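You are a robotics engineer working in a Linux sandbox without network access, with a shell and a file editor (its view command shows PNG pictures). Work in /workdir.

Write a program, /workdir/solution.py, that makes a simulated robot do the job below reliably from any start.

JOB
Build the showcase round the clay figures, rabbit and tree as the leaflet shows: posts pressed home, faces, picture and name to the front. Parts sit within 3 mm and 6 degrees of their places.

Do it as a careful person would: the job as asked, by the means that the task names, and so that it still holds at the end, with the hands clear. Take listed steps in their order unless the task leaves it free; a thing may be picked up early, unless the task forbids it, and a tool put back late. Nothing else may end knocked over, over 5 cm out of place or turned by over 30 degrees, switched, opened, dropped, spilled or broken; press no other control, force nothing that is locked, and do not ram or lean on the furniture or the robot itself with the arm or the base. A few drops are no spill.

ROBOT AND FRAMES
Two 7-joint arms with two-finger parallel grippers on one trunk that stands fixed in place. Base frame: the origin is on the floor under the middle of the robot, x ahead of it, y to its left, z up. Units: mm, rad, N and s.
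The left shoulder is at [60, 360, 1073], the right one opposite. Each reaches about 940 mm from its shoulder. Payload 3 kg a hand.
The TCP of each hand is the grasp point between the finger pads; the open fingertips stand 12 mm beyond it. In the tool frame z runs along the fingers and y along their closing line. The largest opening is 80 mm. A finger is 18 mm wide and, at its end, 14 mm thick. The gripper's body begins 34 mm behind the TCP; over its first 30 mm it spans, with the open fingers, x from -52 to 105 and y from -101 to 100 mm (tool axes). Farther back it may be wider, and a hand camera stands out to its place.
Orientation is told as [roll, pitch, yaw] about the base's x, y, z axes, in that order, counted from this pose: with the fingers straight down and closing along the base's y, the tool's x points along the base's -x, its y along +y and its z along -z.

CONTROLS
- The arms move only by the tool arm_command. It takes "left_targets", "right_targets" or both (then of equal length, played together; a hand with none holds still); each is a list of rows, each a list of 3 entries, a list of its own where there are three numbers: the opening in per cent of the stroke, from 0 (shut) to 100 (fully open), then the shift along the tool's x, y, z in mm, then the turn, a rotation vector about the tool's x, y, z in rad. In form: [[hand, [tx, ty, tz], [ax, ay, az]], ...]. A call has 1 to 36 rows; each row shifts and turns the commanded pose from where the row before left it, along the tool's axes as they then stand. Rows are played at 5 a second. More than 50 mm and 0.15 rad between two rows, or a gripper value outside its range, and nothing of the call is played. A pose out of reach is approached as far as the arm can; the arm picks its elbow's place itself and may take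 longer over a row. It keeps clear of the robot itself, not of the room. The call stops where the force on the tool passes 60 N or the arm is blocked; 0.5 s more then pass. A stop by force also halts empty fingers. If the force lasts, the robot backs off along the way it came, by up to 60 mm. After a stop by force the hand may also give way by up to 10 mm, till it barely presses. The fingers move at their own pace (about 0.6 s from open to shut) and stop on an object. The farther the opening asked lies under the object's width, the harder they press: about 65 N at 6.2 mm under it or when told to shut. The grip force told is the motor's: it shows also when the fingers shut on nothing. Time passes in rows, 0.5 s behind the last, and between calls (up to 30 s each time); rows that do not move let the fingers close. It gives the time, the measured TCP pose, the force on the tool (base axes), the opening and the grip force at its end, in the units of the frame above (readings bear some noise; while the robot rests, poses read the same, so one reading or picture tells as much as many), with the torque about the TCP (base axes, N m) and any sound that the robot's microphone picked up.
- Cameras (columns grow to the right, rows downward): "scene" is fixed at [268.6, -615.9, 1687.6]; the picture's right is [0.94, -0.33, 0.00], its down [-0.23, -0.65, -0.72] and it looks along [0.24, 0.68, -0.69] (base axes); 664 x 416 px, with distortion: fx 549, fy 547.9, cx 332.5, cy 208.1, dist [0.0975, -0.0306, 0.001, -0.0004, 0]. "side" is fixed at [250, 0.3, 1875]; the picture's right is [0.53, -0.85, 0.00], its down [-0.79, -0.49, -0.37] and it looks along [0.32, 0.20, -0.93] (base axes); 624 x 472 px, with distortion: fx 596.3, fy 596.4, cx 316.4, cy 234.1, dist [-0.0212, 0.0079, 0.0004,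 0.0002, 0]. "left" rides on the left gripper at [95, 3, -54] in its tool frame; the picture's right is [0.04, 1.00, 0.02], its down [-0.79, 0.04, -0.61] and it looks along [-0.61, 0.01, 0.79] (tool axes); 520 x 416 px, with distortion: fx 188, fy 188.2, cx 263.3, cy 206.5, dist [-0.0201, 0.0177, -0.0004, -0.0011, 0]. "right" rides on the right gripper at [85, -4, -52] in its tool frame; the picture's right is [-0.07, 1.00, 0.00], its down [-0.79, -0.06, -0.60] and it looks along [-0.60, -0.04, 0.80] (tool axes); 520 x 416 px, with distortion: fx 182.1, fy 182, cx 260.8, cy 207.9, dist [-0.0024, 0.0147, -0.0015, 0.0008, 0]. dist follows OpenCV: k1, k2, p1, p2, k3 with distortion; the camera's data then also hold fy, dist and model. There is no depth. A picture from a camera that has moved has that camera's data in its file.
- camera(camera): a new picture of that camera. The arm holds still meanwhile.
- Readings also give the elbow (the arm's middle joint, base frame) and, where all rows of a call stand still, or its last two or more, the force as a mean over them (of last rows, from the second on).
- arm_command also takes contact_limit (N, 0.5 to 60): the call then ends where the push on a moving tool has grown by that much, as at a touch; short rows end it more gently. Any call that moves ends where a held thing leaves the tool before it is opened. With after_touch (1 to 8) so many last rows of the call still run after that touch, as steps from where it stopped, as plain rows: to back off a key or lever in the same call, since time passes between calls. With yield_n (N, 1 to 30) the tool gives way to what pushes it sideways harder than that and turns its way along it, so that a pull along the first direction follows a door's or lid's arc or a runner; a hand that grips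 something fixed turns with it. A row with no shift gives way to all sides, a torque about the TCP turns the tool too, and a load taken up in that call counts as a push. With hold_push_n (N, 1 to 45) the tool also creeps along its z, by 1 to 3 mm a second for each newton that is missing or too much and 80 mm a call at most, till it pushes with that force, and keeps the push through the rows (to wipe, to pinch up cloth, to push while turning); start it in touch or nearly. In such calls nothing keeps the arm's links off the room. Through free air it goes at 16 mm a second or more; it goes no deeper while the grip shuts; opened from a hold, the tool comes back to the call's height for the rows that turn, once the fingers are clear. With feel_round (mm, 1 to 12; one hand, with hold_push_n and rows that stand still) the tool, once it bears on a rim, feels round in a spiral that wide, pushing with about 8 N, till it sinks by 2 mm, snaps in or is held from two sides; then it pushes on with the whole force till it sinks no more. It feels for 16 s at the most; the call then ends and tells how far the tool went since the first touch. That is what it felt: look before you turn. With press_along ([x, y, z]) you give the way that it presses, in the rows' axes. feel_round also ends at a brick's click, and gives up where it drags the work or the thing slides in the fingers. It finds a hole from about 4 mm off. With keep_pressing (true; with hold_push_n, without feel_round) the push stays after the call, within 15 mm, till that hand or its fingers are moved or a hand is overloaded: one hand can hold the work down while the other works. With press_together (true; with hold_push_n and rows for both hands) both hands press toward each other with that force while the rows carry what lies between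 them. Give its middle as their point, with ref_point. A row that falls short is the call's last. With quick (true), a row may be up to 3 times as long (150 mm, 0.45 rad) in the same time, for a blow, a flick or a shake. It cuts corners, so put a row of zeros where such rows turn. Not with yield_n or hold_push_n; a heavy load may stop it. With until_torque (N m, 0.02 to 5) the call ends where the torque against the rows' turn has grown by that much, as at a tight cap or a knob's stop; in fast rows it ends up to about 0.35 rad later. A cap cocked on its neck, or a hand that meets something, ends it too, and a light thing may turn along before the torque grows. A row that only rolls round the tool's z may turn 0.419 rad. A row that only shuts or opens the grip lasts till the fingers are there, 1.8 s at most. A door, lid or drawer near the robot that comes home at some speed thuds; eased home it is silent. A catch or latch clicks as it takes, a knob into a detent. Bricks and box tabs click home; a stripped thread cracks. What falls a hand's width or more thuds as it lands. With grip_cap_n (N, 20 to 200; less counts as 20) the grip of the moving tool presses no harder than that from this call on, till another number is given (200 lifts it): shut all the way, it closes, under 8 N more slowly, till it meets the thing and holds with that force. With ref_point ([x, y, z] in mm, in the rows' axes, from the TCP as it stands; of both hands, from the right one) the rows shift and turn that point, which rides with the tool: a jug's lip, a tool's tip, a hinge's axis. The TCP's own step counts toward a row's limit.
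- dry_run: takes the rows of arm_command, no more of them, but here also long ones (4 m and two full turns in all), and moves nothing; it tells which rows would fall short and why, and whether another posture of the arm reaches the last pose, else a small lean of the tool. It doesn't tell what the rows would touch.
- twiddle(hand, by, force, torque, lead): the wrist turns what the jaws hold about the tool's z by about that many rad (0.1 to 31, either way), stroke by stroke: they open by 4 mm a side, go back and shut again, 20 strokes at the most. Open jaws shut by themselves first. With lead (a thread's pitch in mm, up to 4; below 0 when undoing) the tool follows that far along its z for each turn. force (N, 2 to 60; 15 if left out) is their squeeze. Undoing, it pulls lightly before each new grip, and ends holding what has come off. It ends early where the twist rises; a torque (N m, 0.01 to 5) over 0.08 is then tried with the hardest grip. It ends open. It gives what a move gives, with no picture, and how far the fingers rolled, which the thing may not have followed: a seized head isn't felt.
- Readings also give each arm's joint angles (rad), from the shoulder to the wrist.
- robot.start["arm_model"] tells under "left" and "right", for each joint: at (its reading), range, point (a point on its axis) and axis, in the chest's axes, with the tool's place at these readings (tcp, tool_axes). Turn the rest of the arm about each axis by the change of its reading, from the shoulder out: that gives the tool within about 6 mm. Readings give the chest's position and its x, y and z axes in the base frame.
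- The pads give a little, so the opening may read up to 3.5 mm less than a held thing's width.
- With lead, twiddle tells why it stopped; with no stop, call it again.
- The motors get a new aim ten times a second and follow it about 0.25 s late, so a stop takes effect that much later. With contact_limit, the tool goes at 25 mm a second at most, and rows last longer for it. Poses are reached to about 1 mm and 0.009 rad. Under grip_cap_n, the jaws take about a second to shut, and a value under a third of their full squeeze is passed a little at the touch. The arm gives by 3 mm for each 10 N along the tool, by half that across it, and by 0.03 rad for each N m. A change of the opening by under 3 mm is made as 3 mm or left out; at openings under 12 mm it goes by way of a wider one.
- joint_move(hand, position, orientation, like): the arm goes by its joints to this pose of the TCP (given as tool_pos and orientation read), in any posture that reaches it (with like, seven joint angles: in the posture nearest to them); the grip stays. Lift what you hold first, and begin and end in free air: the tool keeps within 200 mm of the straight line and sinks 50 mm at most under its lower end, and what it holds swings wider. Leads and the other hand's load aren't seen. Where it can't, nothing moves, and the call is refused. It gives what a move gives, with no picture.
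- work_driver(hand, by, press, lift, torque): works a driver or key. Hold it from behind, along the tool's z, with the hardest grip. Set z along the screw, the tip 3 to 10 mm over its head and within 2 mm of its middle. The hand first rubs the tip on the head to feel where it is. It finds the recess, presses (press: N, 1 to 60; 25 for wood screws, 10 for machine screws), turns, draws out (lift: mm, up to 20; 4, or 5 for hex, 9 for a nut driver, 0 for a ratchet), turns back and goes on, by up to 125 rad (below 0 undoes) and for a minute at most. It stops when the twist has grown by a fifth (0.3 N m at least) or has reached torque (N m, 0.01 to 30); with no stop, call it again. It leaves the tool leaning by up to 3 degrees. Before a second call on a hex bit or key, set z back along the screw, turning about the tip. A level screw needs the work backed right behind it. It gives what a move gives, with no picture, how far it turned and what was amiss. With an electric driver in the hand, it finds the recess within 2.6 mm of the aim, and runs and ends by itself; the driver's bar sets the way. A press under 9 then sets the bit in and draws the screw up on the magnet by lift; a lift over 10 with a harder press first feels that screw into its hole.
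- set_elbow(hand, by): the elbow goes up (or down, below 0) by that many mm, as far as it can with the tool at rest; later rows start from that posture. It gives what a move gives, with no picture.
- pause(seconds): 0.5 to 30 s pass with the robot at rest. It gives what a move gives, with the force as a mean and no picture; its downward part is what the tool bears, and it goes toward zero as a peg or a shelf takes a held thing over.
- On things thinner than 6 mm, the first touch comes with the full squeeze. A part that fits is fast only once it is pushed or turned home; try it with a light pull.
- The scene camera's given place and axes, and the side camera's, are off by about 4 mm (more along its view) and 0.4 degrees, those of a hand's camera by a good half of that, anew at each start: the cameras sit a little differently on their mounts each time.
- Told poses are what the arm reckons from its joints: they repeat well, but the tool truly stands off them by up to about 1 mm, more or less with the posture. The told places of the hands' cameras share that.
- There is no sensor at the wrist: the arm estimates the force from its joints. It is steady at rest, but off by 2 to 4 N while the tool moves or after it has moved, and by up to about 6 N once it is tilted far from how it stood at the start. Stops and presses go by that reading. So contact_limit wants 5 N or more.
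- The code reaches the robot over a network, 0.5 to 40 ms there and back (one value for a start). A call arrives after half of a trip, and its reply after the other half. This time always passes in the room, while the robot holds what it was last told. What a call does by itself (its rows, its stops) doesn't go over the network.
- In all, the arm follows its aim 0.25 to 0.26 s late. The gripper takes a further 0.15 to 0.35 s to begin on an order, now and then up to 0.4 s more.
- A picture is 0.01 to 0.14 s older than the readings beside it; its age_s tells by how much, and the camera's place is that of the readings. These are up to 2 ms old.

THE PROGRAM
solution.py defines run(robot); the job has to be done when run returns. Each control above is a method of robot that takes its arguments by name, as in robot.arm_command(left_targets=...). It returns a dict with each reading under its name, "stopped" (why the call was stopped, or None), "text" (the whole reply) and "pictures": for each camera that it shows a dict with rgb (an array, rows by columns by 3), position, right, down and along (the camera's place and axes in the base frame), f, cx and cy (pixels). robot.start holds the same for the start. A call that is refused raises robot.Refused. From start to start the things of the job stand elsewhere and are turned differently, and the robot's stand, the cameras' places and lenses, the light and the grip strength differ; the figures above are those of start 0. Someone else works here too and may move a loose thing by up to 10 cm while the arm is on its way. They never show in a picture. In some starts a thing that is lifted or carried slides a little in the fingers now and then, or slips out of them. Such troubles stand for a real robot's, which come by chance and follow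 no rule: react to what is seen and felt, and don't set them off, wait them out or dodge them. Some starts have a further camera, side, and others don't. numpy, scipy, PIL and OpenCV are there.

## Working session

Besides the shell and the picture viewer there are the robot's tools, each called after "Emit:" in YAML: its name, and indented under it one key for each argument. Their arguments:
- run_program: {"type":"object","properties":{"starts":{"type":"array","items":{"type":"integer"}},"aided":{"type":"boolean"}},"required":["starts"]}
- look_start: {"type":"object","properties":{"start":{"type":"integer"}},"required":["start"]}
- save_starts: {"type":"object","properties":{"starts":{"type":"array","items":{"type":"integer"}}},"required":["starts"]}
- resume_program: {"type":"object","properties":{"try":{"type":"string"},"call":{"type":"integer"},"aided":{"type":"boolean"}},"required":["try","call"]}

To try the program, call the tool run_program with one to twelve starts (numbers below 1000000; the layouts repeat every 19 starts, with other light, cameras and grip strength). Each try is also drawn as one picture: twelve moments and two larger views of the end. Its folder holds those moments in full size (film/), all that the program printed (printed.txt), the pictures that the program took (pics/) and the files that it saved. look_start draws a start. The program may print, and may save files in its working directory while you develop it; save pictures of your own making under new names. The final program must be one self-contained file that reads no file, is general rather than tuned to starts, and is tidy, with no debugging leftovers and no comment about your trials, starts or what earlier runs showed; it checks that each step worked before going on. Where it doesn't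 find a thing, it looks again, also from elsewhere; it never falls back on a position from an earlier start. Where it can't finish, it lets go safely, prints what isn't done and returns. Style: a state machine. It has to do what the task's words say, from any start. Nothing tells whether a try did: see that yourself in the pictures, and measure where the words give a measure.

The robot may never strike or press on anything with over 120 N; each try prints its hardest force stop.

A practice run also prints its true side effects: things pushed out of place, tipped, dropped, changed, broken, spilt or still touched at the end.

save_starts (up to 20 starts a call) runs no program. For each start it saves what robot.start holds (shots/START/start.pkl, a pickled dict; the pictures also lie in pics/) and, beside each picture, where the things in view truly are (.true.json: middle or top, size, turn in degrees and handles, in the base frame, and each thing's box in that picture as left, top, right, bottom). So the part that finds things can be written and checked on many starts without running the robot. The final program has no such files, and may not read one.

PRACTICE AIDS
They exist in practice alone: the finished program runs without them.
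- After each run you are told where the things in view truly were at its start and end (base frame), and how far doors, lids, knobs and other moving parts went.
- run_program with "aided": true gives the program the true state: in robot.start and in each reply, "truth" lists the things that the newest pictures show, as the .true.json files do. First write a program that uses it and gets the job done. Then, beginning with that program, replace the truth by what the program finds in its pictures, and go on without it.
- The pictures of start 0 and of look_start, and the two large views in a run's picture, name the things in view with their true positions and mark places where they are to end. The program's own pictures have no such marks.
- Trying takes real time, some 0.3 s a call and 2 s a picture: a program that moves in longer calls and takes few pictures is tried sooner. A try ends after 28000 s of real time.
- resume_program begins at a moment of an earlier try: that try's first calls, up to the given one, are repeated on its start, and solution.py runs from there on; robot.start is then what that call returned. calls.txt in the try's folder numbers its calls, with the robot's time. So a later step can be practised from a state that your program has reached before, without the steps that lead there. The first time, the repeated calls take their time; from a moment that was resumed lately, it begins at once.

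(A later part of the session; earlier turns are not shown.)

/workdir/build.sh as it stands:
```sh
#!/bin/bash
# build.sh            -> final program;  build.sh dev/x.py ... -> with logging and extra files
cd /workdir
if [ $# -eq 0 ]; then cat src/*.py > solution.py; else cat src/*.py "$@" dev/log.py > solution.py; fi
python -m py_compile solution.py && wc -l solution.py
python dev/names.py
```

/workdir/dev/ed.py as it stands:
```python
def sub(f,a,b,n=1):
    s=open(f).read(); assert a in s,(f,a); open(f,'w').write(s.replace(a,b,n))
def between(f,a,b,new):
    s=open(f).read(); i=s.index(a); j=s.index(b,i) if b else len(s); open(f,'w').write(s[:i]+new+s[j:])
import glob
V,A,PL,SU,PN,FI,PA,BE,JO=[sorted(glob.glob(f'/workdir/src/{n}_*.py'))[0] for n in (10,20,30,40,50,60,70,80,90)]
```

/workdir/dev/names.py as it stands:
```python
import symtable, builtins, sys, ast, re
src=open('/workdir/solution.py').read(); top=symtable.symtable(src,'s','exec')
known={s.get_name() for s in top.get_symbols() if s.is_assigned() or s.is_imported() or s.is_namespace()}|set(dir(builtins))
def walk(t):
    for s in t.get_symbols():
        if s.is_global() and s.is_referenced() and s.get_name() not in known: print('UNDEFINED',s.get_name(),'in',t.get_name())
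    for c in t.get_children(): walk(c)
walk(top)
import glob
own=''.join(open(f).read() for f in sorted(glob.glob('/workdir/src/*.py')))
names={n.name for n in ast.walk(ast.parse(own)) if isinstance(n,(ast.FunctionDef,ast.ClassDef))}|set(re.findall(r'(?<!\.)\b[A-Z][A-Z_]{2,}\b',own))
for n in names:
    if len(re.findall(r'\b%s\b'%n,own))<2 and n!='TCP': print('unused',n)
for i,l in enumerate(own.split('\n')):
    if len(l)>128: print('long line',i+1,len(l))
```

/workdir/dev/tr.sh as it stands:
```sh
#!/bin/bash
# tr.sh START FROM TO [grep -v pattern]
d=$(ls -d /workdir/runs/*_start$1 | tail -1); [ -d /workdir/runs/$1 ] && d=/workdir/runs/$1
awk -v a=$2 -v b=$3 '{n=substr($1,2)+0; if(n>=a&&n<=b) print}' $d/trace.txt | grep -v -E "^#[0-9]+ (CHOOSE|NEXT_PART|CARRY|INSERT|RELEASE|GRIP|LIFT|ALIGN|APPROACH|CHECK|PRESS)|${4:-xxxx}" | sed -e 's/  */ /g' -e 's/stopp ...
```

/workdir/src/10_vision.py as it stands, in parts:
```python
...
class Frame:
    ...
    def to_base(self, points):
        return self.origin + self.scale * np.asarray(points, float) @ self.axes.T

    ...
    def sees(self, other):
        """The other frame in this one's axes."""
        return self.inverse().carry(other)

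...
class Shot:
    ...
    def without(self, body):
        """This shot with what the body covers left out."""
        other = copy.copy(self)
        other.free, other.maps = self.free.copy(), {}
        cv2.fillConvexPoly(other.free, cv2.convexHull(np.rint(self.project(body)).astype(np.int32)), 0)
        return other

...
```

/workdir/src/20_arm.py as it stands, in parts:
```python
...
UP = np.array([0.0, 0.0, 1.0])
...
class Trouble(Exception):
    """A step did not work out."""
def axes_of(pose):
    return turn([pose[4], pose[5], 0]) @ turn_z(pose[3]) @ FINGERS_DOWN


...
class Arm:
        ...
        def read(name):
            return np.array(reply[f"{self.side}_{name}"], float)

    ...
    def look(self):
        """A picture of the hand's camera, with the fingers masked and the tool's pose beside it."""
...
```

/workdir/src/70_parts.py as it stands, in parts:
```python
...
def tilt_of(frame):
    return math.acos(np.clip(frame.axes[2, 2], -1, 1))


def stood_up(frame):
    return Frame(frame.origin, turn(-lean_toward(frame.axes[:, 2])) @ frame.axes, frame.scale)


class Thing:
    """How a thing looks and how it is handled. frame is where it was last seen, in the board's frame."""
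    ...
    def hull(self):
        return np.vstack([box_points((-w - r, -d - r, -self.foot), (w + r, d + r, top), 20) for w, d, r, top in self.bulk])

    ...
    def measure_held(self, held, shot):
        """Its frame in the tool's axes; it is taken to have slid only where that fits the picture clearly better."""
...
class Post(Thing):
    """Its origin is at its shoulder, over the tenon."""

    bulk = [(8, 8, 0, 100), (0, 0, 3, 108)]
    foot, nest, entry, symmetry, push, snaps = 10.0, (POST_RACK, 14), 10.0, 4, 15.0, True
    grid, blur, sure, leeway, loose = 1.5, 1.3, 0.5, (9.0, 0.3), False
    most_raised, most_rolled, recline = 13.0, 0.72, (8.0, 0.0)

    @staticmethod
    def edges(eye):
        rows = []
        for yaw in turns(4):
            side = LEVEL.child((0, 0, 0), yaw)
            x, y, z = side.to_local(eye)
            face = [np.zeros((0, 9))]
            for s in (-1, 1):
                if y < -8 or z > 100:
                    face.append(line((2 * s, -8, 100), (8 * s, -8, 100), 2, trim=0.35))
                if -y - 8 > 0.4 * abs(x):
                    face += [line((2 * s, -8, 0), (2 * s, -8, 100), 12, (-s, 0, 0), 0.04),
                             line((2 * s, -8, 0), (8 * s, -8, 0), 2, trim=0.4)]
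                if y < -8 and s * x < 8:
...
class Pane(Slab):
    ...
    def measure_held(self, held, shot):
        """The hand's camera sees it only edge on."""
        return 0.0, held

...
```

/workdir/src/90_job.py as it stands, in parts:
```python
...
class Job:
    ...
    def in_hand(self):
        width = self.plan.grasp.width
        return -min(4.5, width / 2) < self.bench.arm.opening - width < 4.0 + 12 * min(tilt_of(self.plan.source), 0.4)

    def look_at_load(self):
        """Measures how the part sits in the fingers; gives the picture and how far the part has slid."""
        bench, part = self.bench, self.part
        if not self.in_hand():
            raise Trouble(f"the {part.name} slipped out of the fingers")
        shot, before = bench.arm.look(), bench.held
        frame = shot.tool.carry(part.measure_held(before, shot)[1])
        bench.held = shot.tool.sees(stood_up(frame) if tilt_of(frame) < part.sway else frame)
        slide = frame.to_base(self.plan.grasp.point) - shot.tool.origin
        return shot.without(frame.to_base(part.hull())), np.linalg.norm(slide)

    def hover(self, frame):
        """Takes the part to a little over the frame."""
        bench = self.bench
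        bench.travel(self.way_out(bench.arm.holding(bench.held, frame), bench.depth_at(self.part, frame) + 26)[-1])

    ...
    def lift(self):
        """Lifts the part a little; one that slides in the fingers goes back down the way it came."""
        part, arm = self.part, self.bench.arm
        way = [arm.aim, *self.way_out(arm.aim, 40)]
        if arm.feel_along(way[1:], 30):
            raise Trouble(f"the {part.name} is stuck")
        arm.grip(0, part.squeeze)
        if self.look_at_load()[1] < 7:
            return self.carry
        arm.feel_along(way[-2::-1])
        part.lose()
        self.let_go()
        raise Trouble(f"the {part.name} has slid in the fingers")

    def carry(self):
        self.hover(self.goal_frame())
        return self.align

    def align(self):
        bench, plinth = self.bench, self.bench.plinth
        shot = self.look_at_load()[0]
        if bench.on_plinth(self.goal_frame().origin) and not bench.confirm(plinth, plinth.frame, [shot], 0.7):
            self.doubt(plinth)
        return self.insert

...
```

```bash
cd /workdir && cat src/20_arm* && cat dev/vlib.py
```

```text
# ---------------------------------------------------------------- arms

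# A pose is [x, y, z, yaw, lean_x, lean_y]: the tool is turned about the vertical by yaw,
# which is not wrapped, and then leant by a level rotation vector.

FINGERS_DOWN = np.diag([-1.0, 1.0, -1.0])
UP = np.array([0.0, 0.0, 1.0])
STROKE, RELEASE = 80.0, 10.0  # the widest opening, and by how much the fingers open to let go
GENTLE, FIRM = 20.0, 200.0  # caps on the grip force


class Trouble(Exception):
    """A step did not work out."""


def axes_of(pose):
    return turn([pose[4], pose[5], 0]) @ turn_z(pose[3]) @ FINGERS_DOWN


def lean_toward(direction):
    """The level rotation vector that turns the vertical into this direction."""
    pivot = np.cross(UP, direction)
    return unit(pivot) * math.atan2(np.linalg.norm(pivot), direction[2])


def pose_of(place, axes, near_yaw=0.0):
    lean = lean_toward(-axes[:, 2])
    rest = turn(-lean) @ axes @ FINGERS_DOWN
    return np.r_[place, near_yaw + wrap(math.atan2(rest[1, 0], rest[0, 0]) - near_yaw), lean[:2]]


def frame_of(pose):
    return Frame(pose[:3], axes_of(pose))


def shifted(pose, shift):
    return np.r_[pose[:3] + shift, pose[3:]]


def at_height(pose, z):
    return np.r_[pose[:2], z, pose[3:]]


def aim_after_stop(path, pose):
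    """The arm's aim once it has stopped at the pose: on the path, unless it has given way to the side."""
    play = np.array([0.8, 0.8, 0.8, 0.007, 0.007, 0.007])
    starts, ways = (np.array(path[:-1]) - pose) / play, np.diff(path, axis=0) / play
    shares = -np.sum(starts * ways, 1) / np.maximum(np.sum(ways ** 2, 1), 1e-9)
    nearest = min(starts + np.clip(shares, 0, 1)[:, None] * ways, key=np.linalg.norm)
    return pose + play * np.clip(nearest, -1, 1)


def corners(low, high):
    return np.array(list(itertools.product(*zip(low, high))), float)


def finger_edges(opening):
    """The edges of the pads that the hand's own camera sees, in the tool's axes."""
    rows = []
    for s in (-1, 1):
        inner, back, outer = (s * (opening / 2 + d) for d in (0, 9.37, 14.28))
        rows += [line((8.8, back, -5.4), (8.8, back, 9.75), 8, (0, -s, 0), 0.15),
                 line((8.8, inner, 9.75), (8.8, back, 9.75), 5, (0, 0, -1), 0.25),
                 line((-8.8, inner, -5.4), (-8.8, back, -5.4), 5, (1, 0, 0), 0.25),
                 line((8.8, outer, -5.4), (8.8, outer, 9.75), 5, trim=0.15)]
    return np.vstack(rows)


class Arm:
    """One arm with its gripper and camera."""

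    def __init__(self, robot, side):
        self.robot, self.side = robot, side
        self.sign = 1 if side == "left" else -1
        model = robot.start["arm_model"][side]
        joints = np.array(model["point"], float)
        self.shoulder = joints[0] + robot.start["chest position"]
        self.span = np.linalg.norm(joints[3] - joints[0]) + np.linalg.norm(joints[4] - joints[3])
        to_wrist = np.array(model["tool_axes"]) @ (joints[4] - model["tcp"])
        self.wrist_back, self.wrist_aside = -to_wrist[2], math.hypot(*to_wrist[:2])
        self.pose, self.snapped = np.zeros(6), False
        self.take(robot.start)
        self.aim = self.pose.copy()
        self.asked = min(self.opening, STROKE)
        self.fix, self.board, self.leaflet = np.zeros(6), None, None
        self.mounts, self.tones = [], []
        self.rest = np.array([600.0, self.sign * 560.0, self.shoulder[2] - 80, 0, 0, 0])
        self.easy_joints = list(model["at"])

    def take(self, reply):
        def read(name):
            return np.array(reply[f"{self.side}_{name}"], float)

        roll, pitch, yaw = read("orientation")
        axes = turn_z(yaw) @ turn([0, pitch, 0]) @ turn([roll, 0, 0]) @ FINGERS_DOWN
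        self.pose = pose_of(read("tool_pos"), axes, self.pose[3])
        self.joints, self.opening = read("joint angles"), float(read("opening"))
        self.snapped |= "snap" in str(reply.get("heard"))

    def slack(self, pose):
        """How far the arm is from being fully stretched at this pose."""
        back = -axes_of(pose)[:, 2]
        way = self.shoulder - pose[:3] - self.wrist_back * back
        along = way @ back
        return self.span - math.hypot(along, np.linalg.norm(way - along * back) - self.wrist_aside)

    def easy_yaw(self, place):
        """The yaw at which the last joint is in the middle of its range."""
        way = place[:2] - self.shoulder[:2]
        return math.atan2(way[1], way[0]) - self.sign * math.pi / 4

    def holding(self, held, frame):
        """The pose at which a thing that is held so has this frame on the board."""
        tool = self.board.carry(frame).carry(held.inverse())
        return pose_of(tool.origin, tool.axes, self.easy_yaw(tool.origin))

    def within_reach(self, pose, slack=22.0):
        """The pose, leant toward the shoulder no more than it takes to reach it."""
        pose = np.array(pose, float)
        step = 0.03 * np.cross(UP, unit((self.shoulder - pose[:3]) * [1, 1, 0]))[:2]
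        for _ in range(18):
            if self.slack(pose) < slack:
                pose[4:] += step
        while self.slack(pose) < slack:
            pose[:2] += 5 * unit(self.shoulder[:2] - pose[:2])
        return pose

    def targets(self, path):
        """The rows that lead through the poses, as the argument of a call."""
        rows = []
        for last, pose in zip([self.aim, *path], path):
            step = frame_of(last).sees(frame_of(pose))
            rows.append([100 * self.asked / STROKE, step.origin.tolist(), cv2.Rodrigues(step.axes)[0].ravel().tolist()])
        return {f"{self.side}_targets": rows}

    def can_follow(self, poses):
        poses = [self.within_reach(pose, 3.0) for pose in poses]
        path = [step for ends in zip([self.aim, *poses], poses) for step in np.linspace(*ends, 6)[1:]]
        return "fall short" not in self.robot.dry_run(**self.targets(path))["text"]

    def cramped(self):
        """Whether the shoulder or the wrist has swung over into a posture that leaves little play."""
        return (self.joints[1] < 0 and abs(self.joints[2]) > 1.2) or abs(self.joints[4]) > 1.7

    def unwind(self):
        """Goes from its rest into free air, takes its easy posture there and comes back."""
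        self.move(shifted(self.rest, (-120, -40 * self.sign, 70)))
        self.take(self.robot.joint_move(hand=self.side, position=self.aim[:3].tolist(), orientation=[0, 0, 0],
                                        like=self.easy_joints))
        self.aim = self.pose.copy()
        self.move(self.rest)

    def play(self, path, **options):
        """Sends the poses as rows, one each; returns why the arm stopped early, if it did."""
        for first in range(0, len(path), 36):
            part = path[first:first + 36]
            reply = self.robot.arm_command(**self.targets(part), **options)
            self.pose[3] = (self.aim[3] + part[-1][3]) / 2
            self.take(reply)
            self.aim = aim_after_stop([self.aim, *part], self.pose) if reply["stopped"] else np.array(part[-1], float)
            if reply["stopped"]:
                return reply["stopped"]
        return None

    def path(self, *poses, step=40.0, eased=True):
        rows, last = [], self.aim
        for pose in poses:
            way = np.asarray(pose, float) - last
            size = max(np.linalg.norm(way[:3]) / step, (abs(way[3]) + np.linalg.norm(way[4:])) / 0.14)
            count = max(1, math.ceil(size))
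            shares = np.r_[0.4, np.ones(count), 0.4] if eased and count > 1 else np.ones(count)
            rows += [last + way * t for t in np.cumsum(shares) / shares.sum()]
            last = rows[-1]
        return rows

    def move(self, *poses, step=40.0, settle=0):
        """Goes through free air along the poses and stands still for some rows."""
        rows = self.path(*poses, step=step)
        stopped = self.play(rows + [rows[-1]] * settle)
        miss = self.pose - rows[-1]
        if stopped or np.linalg.norm(miss[:3]) > 6 or np.linalg.norm(miss[3:]) > 0.06:
            self.aim = self.pose.copy()
            raise Trouble(f"the {self.side} arm did not get there ({stopped or 'it fell short'})")
        self.aim += 0.3 * miss

    def feel(self, pose, limit=7.0, step=5.0):
        """Goes toward the pose; tells whether it met something, which it did if a second go gets no farther."""
        way = unit(pose[:3] - self.aim[:3])
        for go in range(6):
            before = self.pose[:3].copy()
            if not self.play(self.path(pose, step=step, eased=False) + [pose], contact_limit=limit):
                return False
            if self.snapped or (go and (self.pose[:3] - before) @ way < 1.0):
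                break
            step = min(step, 2.5)
        return True

    def feel_along(self, poses, limit=7.0):
        return any(self.feel(pose, limit) for pose in poses)

    def grip(self, opening, force=None):
        self.asked, self.snapped = float(np.clip(opening, 0, STROKE)), False
        self.play([self.aim] * 2, **({} if force is None else {"grip_cap_n": force}))

    def look(self):
        """A picture of the hand's camera, with the fingers masked and the tool's pose beside it."""
        shot = Shot(self.robot.camera(camera=self.side)["pictures"][self.side], self.fix)
        self.mounts.append(shot.told_axes @ np.c_[axes_of(self.pose), self.pose[:3] - shot.told_place])
        mount = np.mean(self.mounts, 0)
        u, _, vt = np.linalg.svd(shot.told_axes.T @ mount[:, :3])
        shot.tool = Frame(shot.told_place + shot.told_axes.T @ mount[:, 3], u @ vt)
        self.tones.append(shot.rgb.mean((0, 1)))
        shot.opening, shot.tone = self.opening, np.mean(self.tones[:2], 0)
        half = self.opening / 2
        for s in (-1, 1):
            pad = corners((-10, half - 2, -8), (10, half + 17, 12))
            shank = np.vstack([corners((-11, half + 4, -6), (11, half + 18, -6)),
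                               corners((-12, half + 9, -38), (12, half + 29, -21))])
            for body in (pad, shank):
                shot = shot.without(shot.tool.to_base(body * [1, s, 1]))
        return shot.without(shot.tool.to_base(corners((-20, -100, -60), (22, 100, -33))))
import numpy as np, cv2, pickle, json, glob, sys
sys.path.insert(0,'/workdir')
from scipy.spatial.transform import Rotation as Rot
def proj(c,P):
    P=np.asarray(P,float); R=np.array([c['right'],c['down'],c['along']]); q=(P-c['position'])@R.T
    x=q[...,0]/q[...,2]; y=q[...,1]/q[...,2]; k1,k2,p1,p2,k3=c['dist']; r=x*x+y*y; g=1+k1*r+k2*r*r+k3*r**3
    return np.stack([c['f']*(x*g+2*p1*x*y+p2*(r+2*x*x))+c['cx'],c['fy']*(y*g+p1*(r+2*y*y)+2*p2*x*y)+c['cy']],-1)
def rect(c,O,U,V,nu,nv):
    u,v=np.meshgrid(np.arange(nu),np.arange(nv)); P=np.array(O)+u[...,None]*np.array(U)+v[...,None]*np.array(V)
    m=proj(c,P).astype(np.float32); return cv2.remap(c['rgb'],m[...,0],m[...,1],cv2.INTER_CUBIC)
def save(f,im): cv2.imwrite(f,np.ascontiguousarray(im[...,::-1]) if im.ndim==3 else im)
def tile(ims,cols):
    h=max(i.shape[0] for i in ims); w=max(i.shape[1] for i in ims); W=np.zeros((h*((len(ims)+cols-1)//cols),w*cols,3),np.uint8)
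    for n,i in enumerate(ims):
        if i.ndim==2: i=np.dstack([i]*3)
        W[h*(n//cols):h*(n//cols)+i.shape[0],w*(n%cols):w*(n%cols)+i.shape[1]]=i
    return W
def truth(s):
    T={}
    for f in glob.glob(f'/workdir/shots/{s}/pics/*.true.json'):
        for t in json.load(open(f))['things']: T[(t['name'],tuple(t['centre']))]=t
    return [T[k] for k in sorted(T)]
def frame(s):
    """board frame from truth: centre(x,y,z board top), yaw, scale"""
    T=truth(s); g=lambda n:[t for t in T if n in t['name']]
    P=g('plinth')
    if P: P=P[0]; return np.array([*P['centre'][:2],P['foot_top_z'][0]]),np.radians(P['yaw']),P['size'][0]/180
    b=g('backdrop')[0]; a=np.radians(b['yaw']); k=g('lid')[0]['size'][0]/170
    m=np.mean([t['centre'][:2] for t in g('post')],0); ex=np.array([np.cos(a),np.sin(a)]); ey=np.array([-ex[1],ex[0]])
    return np.array([*(m-k*(204.5*ex+135*ey)),g('tree')[0]['foot_top_z'][0]]),a,k
def shots(run,tag=None,hand=None):
    L=pickle.load(open(f'/workdir/runs/{run}/log.pkl','rb')); out=[]
    for k,h,t,_,r in L:
        if 'left_tool_pos' in r: last=r
        if k=='cam' and (tag is None or t==tag) and (hand is None or h==hand):
            c=dict(r['pictures'][h]); c['hand']=h; c['reply']=r; c['tag']=t; c['last']=last; out.append(c)
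    return out
def axes(a): 
    ex=np.array([np.cos(a),np.sin(a),0]); return ex,np.array([-ex[1],ex[0],0]),np.array([0,0,1.])
def grid(im,x0,y0,s,step=10):
    im=im.copy(); H,W=im.shape[:2]
    for x in range(int(np.ceil(x0/step))*step,int(x0+W/s),step):
        u=int(round((x-x0)*s)); im[::6,u]=(0,255,255); cv2.putText(im,str(x),(u-8,10),0,0.35,(0,255,255),1)
    for y in range(int(y0//step)*step,int(y0-H/s),-step):
        v=int(round((y0-y)*s)); im[v,::6]=(0,255,255); cv2.putText(im,str(y),(0,v+3),0,0.35,(0,255,255),1)
    return im
for _f in sorted(glob.glob('/workdir/src/*.py')): exec(compile(open(_f).read(),_f,'exec'))
def draw(shot,edges,z=3,rot=True,crop=None,im=None,col=(0,255,255)):
    if im is None: im=cv2.resize(np.clip(shot.rgb,0,255).astype(np.uint8),None,fx=z,fy=z,interpolation=cv2.INTER_CUBIC)
    px=shot.project(edges[:,:3])
    for u,v in px:
        cv2.circle(im,(int(round(((u+.5)*z-.5)*8)),int(round(((v+.5)*z-.5)*8))),6,col,-1,cv2.LINE_AA,3)
    if crop is not None:
        ok=(px[:,0]>0)&(px[:,0]<520)&(px[:,1]>0)&(px[:,1]<416)
        if ok.any():
            a=np.maximum(px[ok].min(0)-crop,0).astype(int)*z; b=(px[ok].max(0)+crop).astype(int)*z; im=im[a[1]:b[1],a[0]:b[0]]
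    return np.ascontiguousarray(im[::-1,::-1]) if rot else im
np.set_printoptions(precision=2,suppress=True,linewidth=200)

R0=np.diag([-1.,1.,-1.])
def rpy(r,p,y): return Rot.from_euler('xyz',[r,p,y]).as_matrix()@R0
def mount(run,h):
    T=[];M=[]
    for p in shots(run,'fingers',h)[1:]:
        r=p['last']; sh=Shot(p); R=rpy(*r[h+'_orientation']); T.append(sh.told_axes@(sh.told_place-r[h+'_tool_pos'])); M.append(sh.told_axes@R)
    u,_,vt=np.linalg.svd(np.mean(M,0)); M0=u@vt
    mount.sd=(np.std(T,0),np.std([Rot.from_matrix(M0.T@m).as_rotvec() for m in M],0)*1000)
    return M0.T@np.mean(T,0),M0
def toolof(sh,m):
    R=sh.told_axes.T@m[1]; return sh.told_place-R@m[0],R
def srect(sh,O,U,V,nu,nv):
    u,v=np.meshgrid(np.arange(nu),np.arange(nv)); P=np.array(O)+u[...,None]*np.array(U)+v[...,None]*np.array(V)
    return np.clip(sh.sample(sh.project(P)),0,255).astype(np.uint8)
def cshots(s,tag,h):
    X=pickle.load(open('/workdir/dev/cal3.pkl','rb'))[s,h]; run=f'004_start{s}'; m=mount(run,h); S=[]
    for p in shots(run,tag,h):
        sh=Shot(p,X[5:11]); sh.tool=toolof(sh,m); S.append(sh)
    A=turn_z(X[3])*X[4]; O=X[:3]-A[:,2]*22
    return S,O,A
def placed(edges, origin, axes, scale=1.0):
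    return np.c_[origin + scale * edges[:, :3] @ axes.T, edges[:, 3:6] @ axes.T, edges[:, 6:9] @ axes.T]



def lastrun(s): return sorted(glob.glob(f'/workdir/runs/*_start{s}'))[-1].split('/')[-1]
class Run:
    def __init__(s,run):
        if isinstance(run,int): run=lastrun(run)
        D=pickle.load(open(f'/workdir/runs/{run}/log.pkl','rb')); s.name=run; s.log=D['log']; s.start=D['start']; s.notes=D['notes']; s.info=D['shots']; s.cache={}; s.tones={}
        files=sorted([f for f in glob.glob(f'/workdir/runs/{run}/pics/*.png') if '/000_' not in f],key=lambda f:int(f.split('/')[-1].split('_')[0]))
        cams=[i for i,(n,k,r) in enumerate(s.log) if n=='camera']; s.files=dict(zip(cams,files))
    def pic(s,d):
        p=dict(s.log[d['call']][2]['pictures'][d['side']])
        if 'rgb' not in p: p['rgb']=cv2.imread(s.files[d['call']])[...,::-1]
        return p
    def make(s,d):
        if d['call'] in s.cache: return s.cache[d['call']]
        if len(s.cache)>24: s.cache.clear()
        r=s.log[d['call']][2]; sh=s.cache[d['call']]=Shot(s.pic(d),d['fix']); sh.truth=r.get('truth')
        sh.free=np.unpackbits(d['free'])[:sh.free.size].reshape(sh.free.shape); sh.tool=Frame(*d['tool'])
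        for k in ('opening','side','tag','call','pose','fix'): setattr(sh,k,d[k])
        sh.board=d['board'] and Frame(*d['board'])
        if sh.side not in s.tones: s.tones[sh.side]=np.mean([s.pic(x)['rgb'].mean((0,1)) for x in [x for x in s.info if x['side']==sh.side][:2]],0).astype(np.float32)
        sh.tone=s.tones[sh.side]; return sh
    def get(s,tag='',side=None,a=0,b=1e9): return [s.make(d) for d in s.info if tag in d['tag'] and side in (None,d['side']) and a<=d['call']<b]
    def at(s,call): return s.make([d for d in s.info if d['call']<=call][-1])
    def before(s,call,n): return [s.make(d) for d in [d for d in s.info if d['call']<call][-n:]]
    def state(s,call): return [x for x in s.notes['states'] if x['call']<=call][-1]
def u8(a): return np.clip(a,0,255).astype(np.uint8)
def up(sh): return np.ascontiguousarray(u8(sh.rgb)[::-1,::-1])
def label(im,t): im=np.ascontiguousarray(im); cv2.putText(im,str(t),(3,12),0,0.45,(255,0,0),1); return im

KEY={'pink figure':'pink clay','purple figure':'purple clay','rabbit':'clay rabbit','tree':'clay tree'}
def tframe(T,name,k):
    t=[t for t in T if KEY.get(name,name) in t['name']][0]; return Frame([*t['centre'][:2],t['foot_top_z'][0]],turn_z(np.radians(t['yaw'])),k)
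import time
```

```bash
cd /workdir && cp -r src old/src_023 && cat > /tmp/e.py <<'EOF'
exec(open('/workdir/dev/ed.py').read())
between(JO,'    def look_at_load(self):','    def hover(self, frame):','''    def look_at_load(self):
        """A picture with the part masked, and the part's frame in the tool's axes as that picture shows it."""
        bench, part = self.bench, self.part
        if not self.in_hand():
            raise Trouble(f"the {part.name} slipped out of the fingers")
        shot = bench.arm.look()
        frame = shot.tool.carry(part.measure_held(bench.held, shot)[1])
        held = shot.tool.sees(stood_up(frame) if tilt_of(frame) < part.sway else frame)
        return shot.without(frame.to_base(part.hull())), held

''')
sub(JO,'''        if self.look_at_load()[1] < 7:
            return self.carry''','''        slide = axes_of(arm.pose) @ self.look_at_load()[1].to_base(self.plan.grasp.point)
        if slide @ -UP < 7:
            return self.carry''')
sub(JO,'''        shot = self.look_at_load()[0]
''','''        shot, bench.held = self.look_at_load()
''')
sub(PA,'''    most_raised, most_rolled, recline = 13.0, 0.72, (8.0, 0.0)

''','''    most_raised, most_rolled, recline = 13.0, 0.72, (8.0, 0.0)

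    @property
    def play(self):
        """It comes out of its rack quite upright."""
        return Thing.play if self.fallen else (1, 0.3, 2, 0.004, 0.008, 0.004)

''')
EOF
python /tmp/e.py; dev/tr.sh 414 600 760 | tail -70
```

```text
#600 play 7.0 h3.77 [215.03 -45.09 35.57] F [ 0.3 -0.2 0.5] g 60.8 
#601 play 7.0 h0.37 [215.02 -44.9 32.25] F [-0.9 -0.5 2.4] g 60.8 
#610 measure plinth 3 s0.40 (1.0 -7.3 0.0) y3.3 t0.0 d1.4 | true (1.5 -7.1 -0.2) y3 t0
#610 measure name plate 3 s0.70 (215.0 -44.3 10.5) y-14.6 t0.3 d2.5 front 0.29 | true (214.6 -44.5 10.6) y-15 t0
#611 plan right (0, 0, np.float64(24.009114413863497)) yaw 0 pitch 0.75 goal (4.5 -69.2 15.0) y3.3 t0.0 room [20.48 5.02] slack [410. 362.] twist [-1.
#613 measure name plate 1 s0.72 (215.3 -43.6 10.1) y-15.6 t0.3 d1.0 front 0.42 | true (214.6 -44.5 10.6) y-15 t0
#617 opening 60.8 of 61.5 force 31
#620 held name plate s0.58 shift [-0.54 -0.06 0.67] turn [-0.02 -0.63 0.02] (215.2 -44.3 49.2) y-14.5 t0.6 | true (214.7 -45.5 48.6) y-15 t0
#620 opening 60.8 of 61.5 force 30
#621 opening 60.8 of 61.5 force 30
#622 held name plate s0.55 shift [ 0.82 0.09 -0.25] turn [-0.04 0.33 0.02] (4.3 -82.7 46.8) y3.3 t0.2 | true (4.6 -83.2 46.6) y3 t1
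#622 measure plinth 1 s0.60 (2.0 -6.7 0.5) y3.5 t0.0 d1.3 | true (1.5 -7.1 -0.2) y3 t0
#624 play 7.0 h11.48 [ 6.42 -81.03 51.04] F [ 1.8 -0.8 0. ] g 60.8 
#627 play 7.0 h3.78 [ 5.79 -69.14 43.52] F [ 1.4 -0.5 -0.1] g 60.5 stop 7 
#628 play 7.0 h3.78 [ 5.79 -69.14 43.52] F [ 2.1 -1.1 -0.4] g 60.5 stop 3 
#630 play 7.0 h3.78 [ 6.67 -69.19 43.52] F [ 1.6 -0.5 0.3] g 60.5 stop 5 
#631 play 7.0 h3.78 [ 6.67 -69.19 43.52] F [ 1. -0.7 -0.2] g 60.5 stop 3 
#633 play 7.0 h3.58 [ 6.53 -68.41 43.32] F [-0.2 -2.6 -0.7] g 60.5 stop 4 
#634 play 7.0 h3.58 [ 6.24 -68.43 43.32] F [ 0.9 -2.3 -0.1] g 60.5 stop 3 
#636 play 7.0 h3.58 [ 4.88 -68.6 43.32] F [ 1.8 -0.8 -1.1] g 60.5 stop 4 
#637 play 7.0 h3.58 [ 4.88 -68.7 43.32] F [ 1.8 -0.6 -0.2] g 60.5 stop 3 
#639 play 7.0 h3.58 [ 5.91 -69.62 43.32] F [2. 0.6 0.4] g 60.5 stop 5 
#640 play 7.0 h3.58 [ 5.91 -69.72 43.32] F [ 1.9 0.4 -0.2] g 60.5 stop 3 
#642 play 7.0 h3.68 [ 7.37 -69.44 43.42] F [ 0.9 -0.4 -0.2] g 60.5 stop 5 
#643 play 7.0 h3.78 [ 7.56 -69.43 43.52] F [ 0.9 1.6 -0.1] g 60.5 stop 3 
#645 play 7.0 h3.68 [ 7.49 -68.07 43.42] F [-0.6 -0.4 1. ] g 60.5 stop 5 
#646 play 7.0 h3.58 [ 7.1 -68.09 43.32] F [0. 0.1 0. ] g 60.5 stop 3 
#648 play 7.0 h3.78 [ 6.14 -66.67 43.52] F [ 1.1 -1.4 1.5] g 60.5 stop 4 
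#649 play 7.0 h3.78 [ 6.14 -66.67 43.52] F [2.2 0. 0.1] g 60.5 stop 3 
#651 play 7.0 h3.68 [ 5.16 -66.53 43.42] F [ 1.4 -1.8 0.2] g 60.5 stop 5 
#652 play 7.0 h3.68 [ 5.07 -66.73 43.42] F [ 1.4 -1.3 -0.5] g 60.5 stop 3 
#654 play 7.0 h3.88 [ 3.74 -67.49 43.62] F [ 0.8 -2.9 -0.6] g 60.5 stop 5 
#655 play 7.0 h3.78 [ 3.85 -67.58 43.52] F [ 0.9 -1.2 -0.7] g 60.5 stop 3 
#657 play 7.0 h3.58 [ 3.77 -69.73 43.32] F [4.2 0.3 0.9] g 60.5 stop 5 
#658 play 7.0 h3.58 [ 4.06 -69.81 43.32] F [3.7 0.1 0.6] g 60.5 stop 3 
#660 play 7.0 h3.78 [ 5.03 -71.52 43.52] F [ 0.8 -0.9 -0.4] g 60.5 stop 4 
#661 play 7.0 h3.78 [ 5.23 -71.61 43.52] F [ 0.4 -1.3 -0.3] g 60.5 stop 3 
#663 play 7.0 h3.88 [ 6.57 -71.05 43.62] F [ 0.2 -0.3 -0.3] g 60.5 stop 4 
#664 play 7.0 h3.88 [ 6.57 -71.05 43.62] F [ 0.8 -0.5 -0.4] g 60.5 stop 3 
#664 !! Setback: the name plate did not go in
#664 RECOVER 
#668 play 7.0 h-1.42 [215.11 -44.7 38.49] F [ 1.1 -1.1 -0.3] g 60.5 
#669 play 7.0 h-1.42 [214.92 -44.81 38.49] F [ 1. -1.7 -0.1] g 60.5 stop 3 
#670 play 7.0 h-1.42 [215.01 -44.8 38.49] F [ 1.7 -0.8 0.6] g 60.5 stop 3 
#673 REVIEW 
#677 measure plinth 2 s0.39 (1.7 -8.7 -0.5) y4.6 t0.1 d2.1 | true (1.6 -9.1 -0.2) y4 t0
#677 SCAN 
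#681 measure name plate 2 s0.66 (213.8 -44.4 13.0) y-16.2 t0.5 d2.8 front 0.00 | true (213.6 -44.6 10.6) y-15 t0
#681 INSPECT name plate t=1367
#687 measure name plate 3 s0.69 (214.1 -44.9 10.2) y-14.9 t0.8 d3.0 front 0.28 | true (213.6 -44.6 10.6) y-15 t0
#688 plan right (0, 0, np.float64(24.009114413863497)) yaw 0 pitch 0.75 goal (6.6 -70.5 15.0) y4.6 t0.0 room [19.78 5.02] slack [410. 365.] twist [-1.
#690 measure name plate 1 s0.72 (214.3 -43.9 10.2) y-16.1 t0.8 d1.0 front 0.40 | true (213.6 -44.6 10.6) y-15 t0
#694 opening 60.8 of 61.5 force 31
#697 held name plate s0.51 shift [-1.2 -0.07 0.51] turn [ 0.01 -0.77 -0.01] (214.3 -44.0 50.0) y-14.8 t0.8 | true (213.7 -45.6 49.6) y-15 t0
#697 opening 60.8 of 61.5 force 30
#698 opening 60.8 of 61.5 force 30
#699 held name plate s0.55 shift [ 0.66 0.03 -0.15] turn [ 0.02 0.89 -0.02] (7.1 -83.6 46.7) y4.4 t0.7 | true (7.5 -83.0 46.6) y4 t1
#699 measure plinth 1 s0.58 (1.5 -9.1 0.3) y4.5 t0.0 d0.5 | true (1.6 -9.1 -0.2) y4 t0
#701 play 7.0 h10.71 [ 7.17 -82.16 49.28] F [ 0.7 0.5 -0.3] g 60.8 
#704 play 7.0 h0.41 [ 5.76 -70.51 39.23] F [ 1.2 -0.4 0.5] g 60.8 stop 8 
#705 play 7.0 h0.41 [ 5.77 -70.6 39.23] F [ 1.9 -0.1 0.2] g 60.8 stop 3 
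#714 measure plinth 3 s0.28 (1.7 -9.0 -0.1) y4.3 t0.0 d0.2 | true (1.6 -9.1 -0.2) y4 t0
#714 measure name plate 3 s0.48 (5.0 -69.7 15.4) y4.3 t0.3 d1.9 front 0.11 | true (5.9 -71.4 15.4) y4 t0
#714 SCAN 
#714 FINISH 
#715 !! The showcase is built.
#715 !! cpu 195 calls 715 shots 178
```

```bash
cd /workdir && ./build.sh && (OMP_NUM_THREADS=1 timeout 500 python dev/mock.py 0 11 12 16 17 18 2>&1 | tail -20); ./build.sh dev/trace.py
```

```text
2002 solution.py
0 cpu24 calls 339 pics 134 The showcase is built.;  
11 cpu34 calls 363 pics 141 [rabbit l x0 z24 y38 p0.30 l0.00 r3.8 s46] [pink f r x0 z61 y240 p0.60 l0.00 r7.5 s23] [backdr l x-50 z90 y90 p-0.75 l0.28 r1.9 s17] [wide p l x0 z90 y-90 p0.00 l0.42 r10.9 s24] [name p r x0 z25 y0 p0.75 l0.00 r4.3 s204] The showcase is built.;  backdr/insert/post:-5 backdr/release/post:-5
12 cpu28 calls 345 pics 134 [backdr r x12 z90 y90 p0.75 l0.00 r2.2 s24] [wide p l x-12 z90 y-90 p0.30 l0.42 r13.2 s18] [name p r x0 z25 y0 p0.75 l0.00 r4.3 s253] The showcase is built.;  narrow/release/pink f:2
16 cpu23 calls 341 pics 134 The showcase is built.;  
17 cpu24 calls 339 pics 134 [rabbit l x1 z24 y142 p0.60 l0.00 r2.2 s91] The showcase is built.;  rabbit/grip/purple:2
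18 cpu25 calls 345 pics 134 [rabbit l x0 z25 y188 p-0.60 l0.00 r8.4 s162] [name p r x0 z25 y0 p0.75 l0.00 r4.5 s171] The showcase is built.;  
2129 solution.py
```

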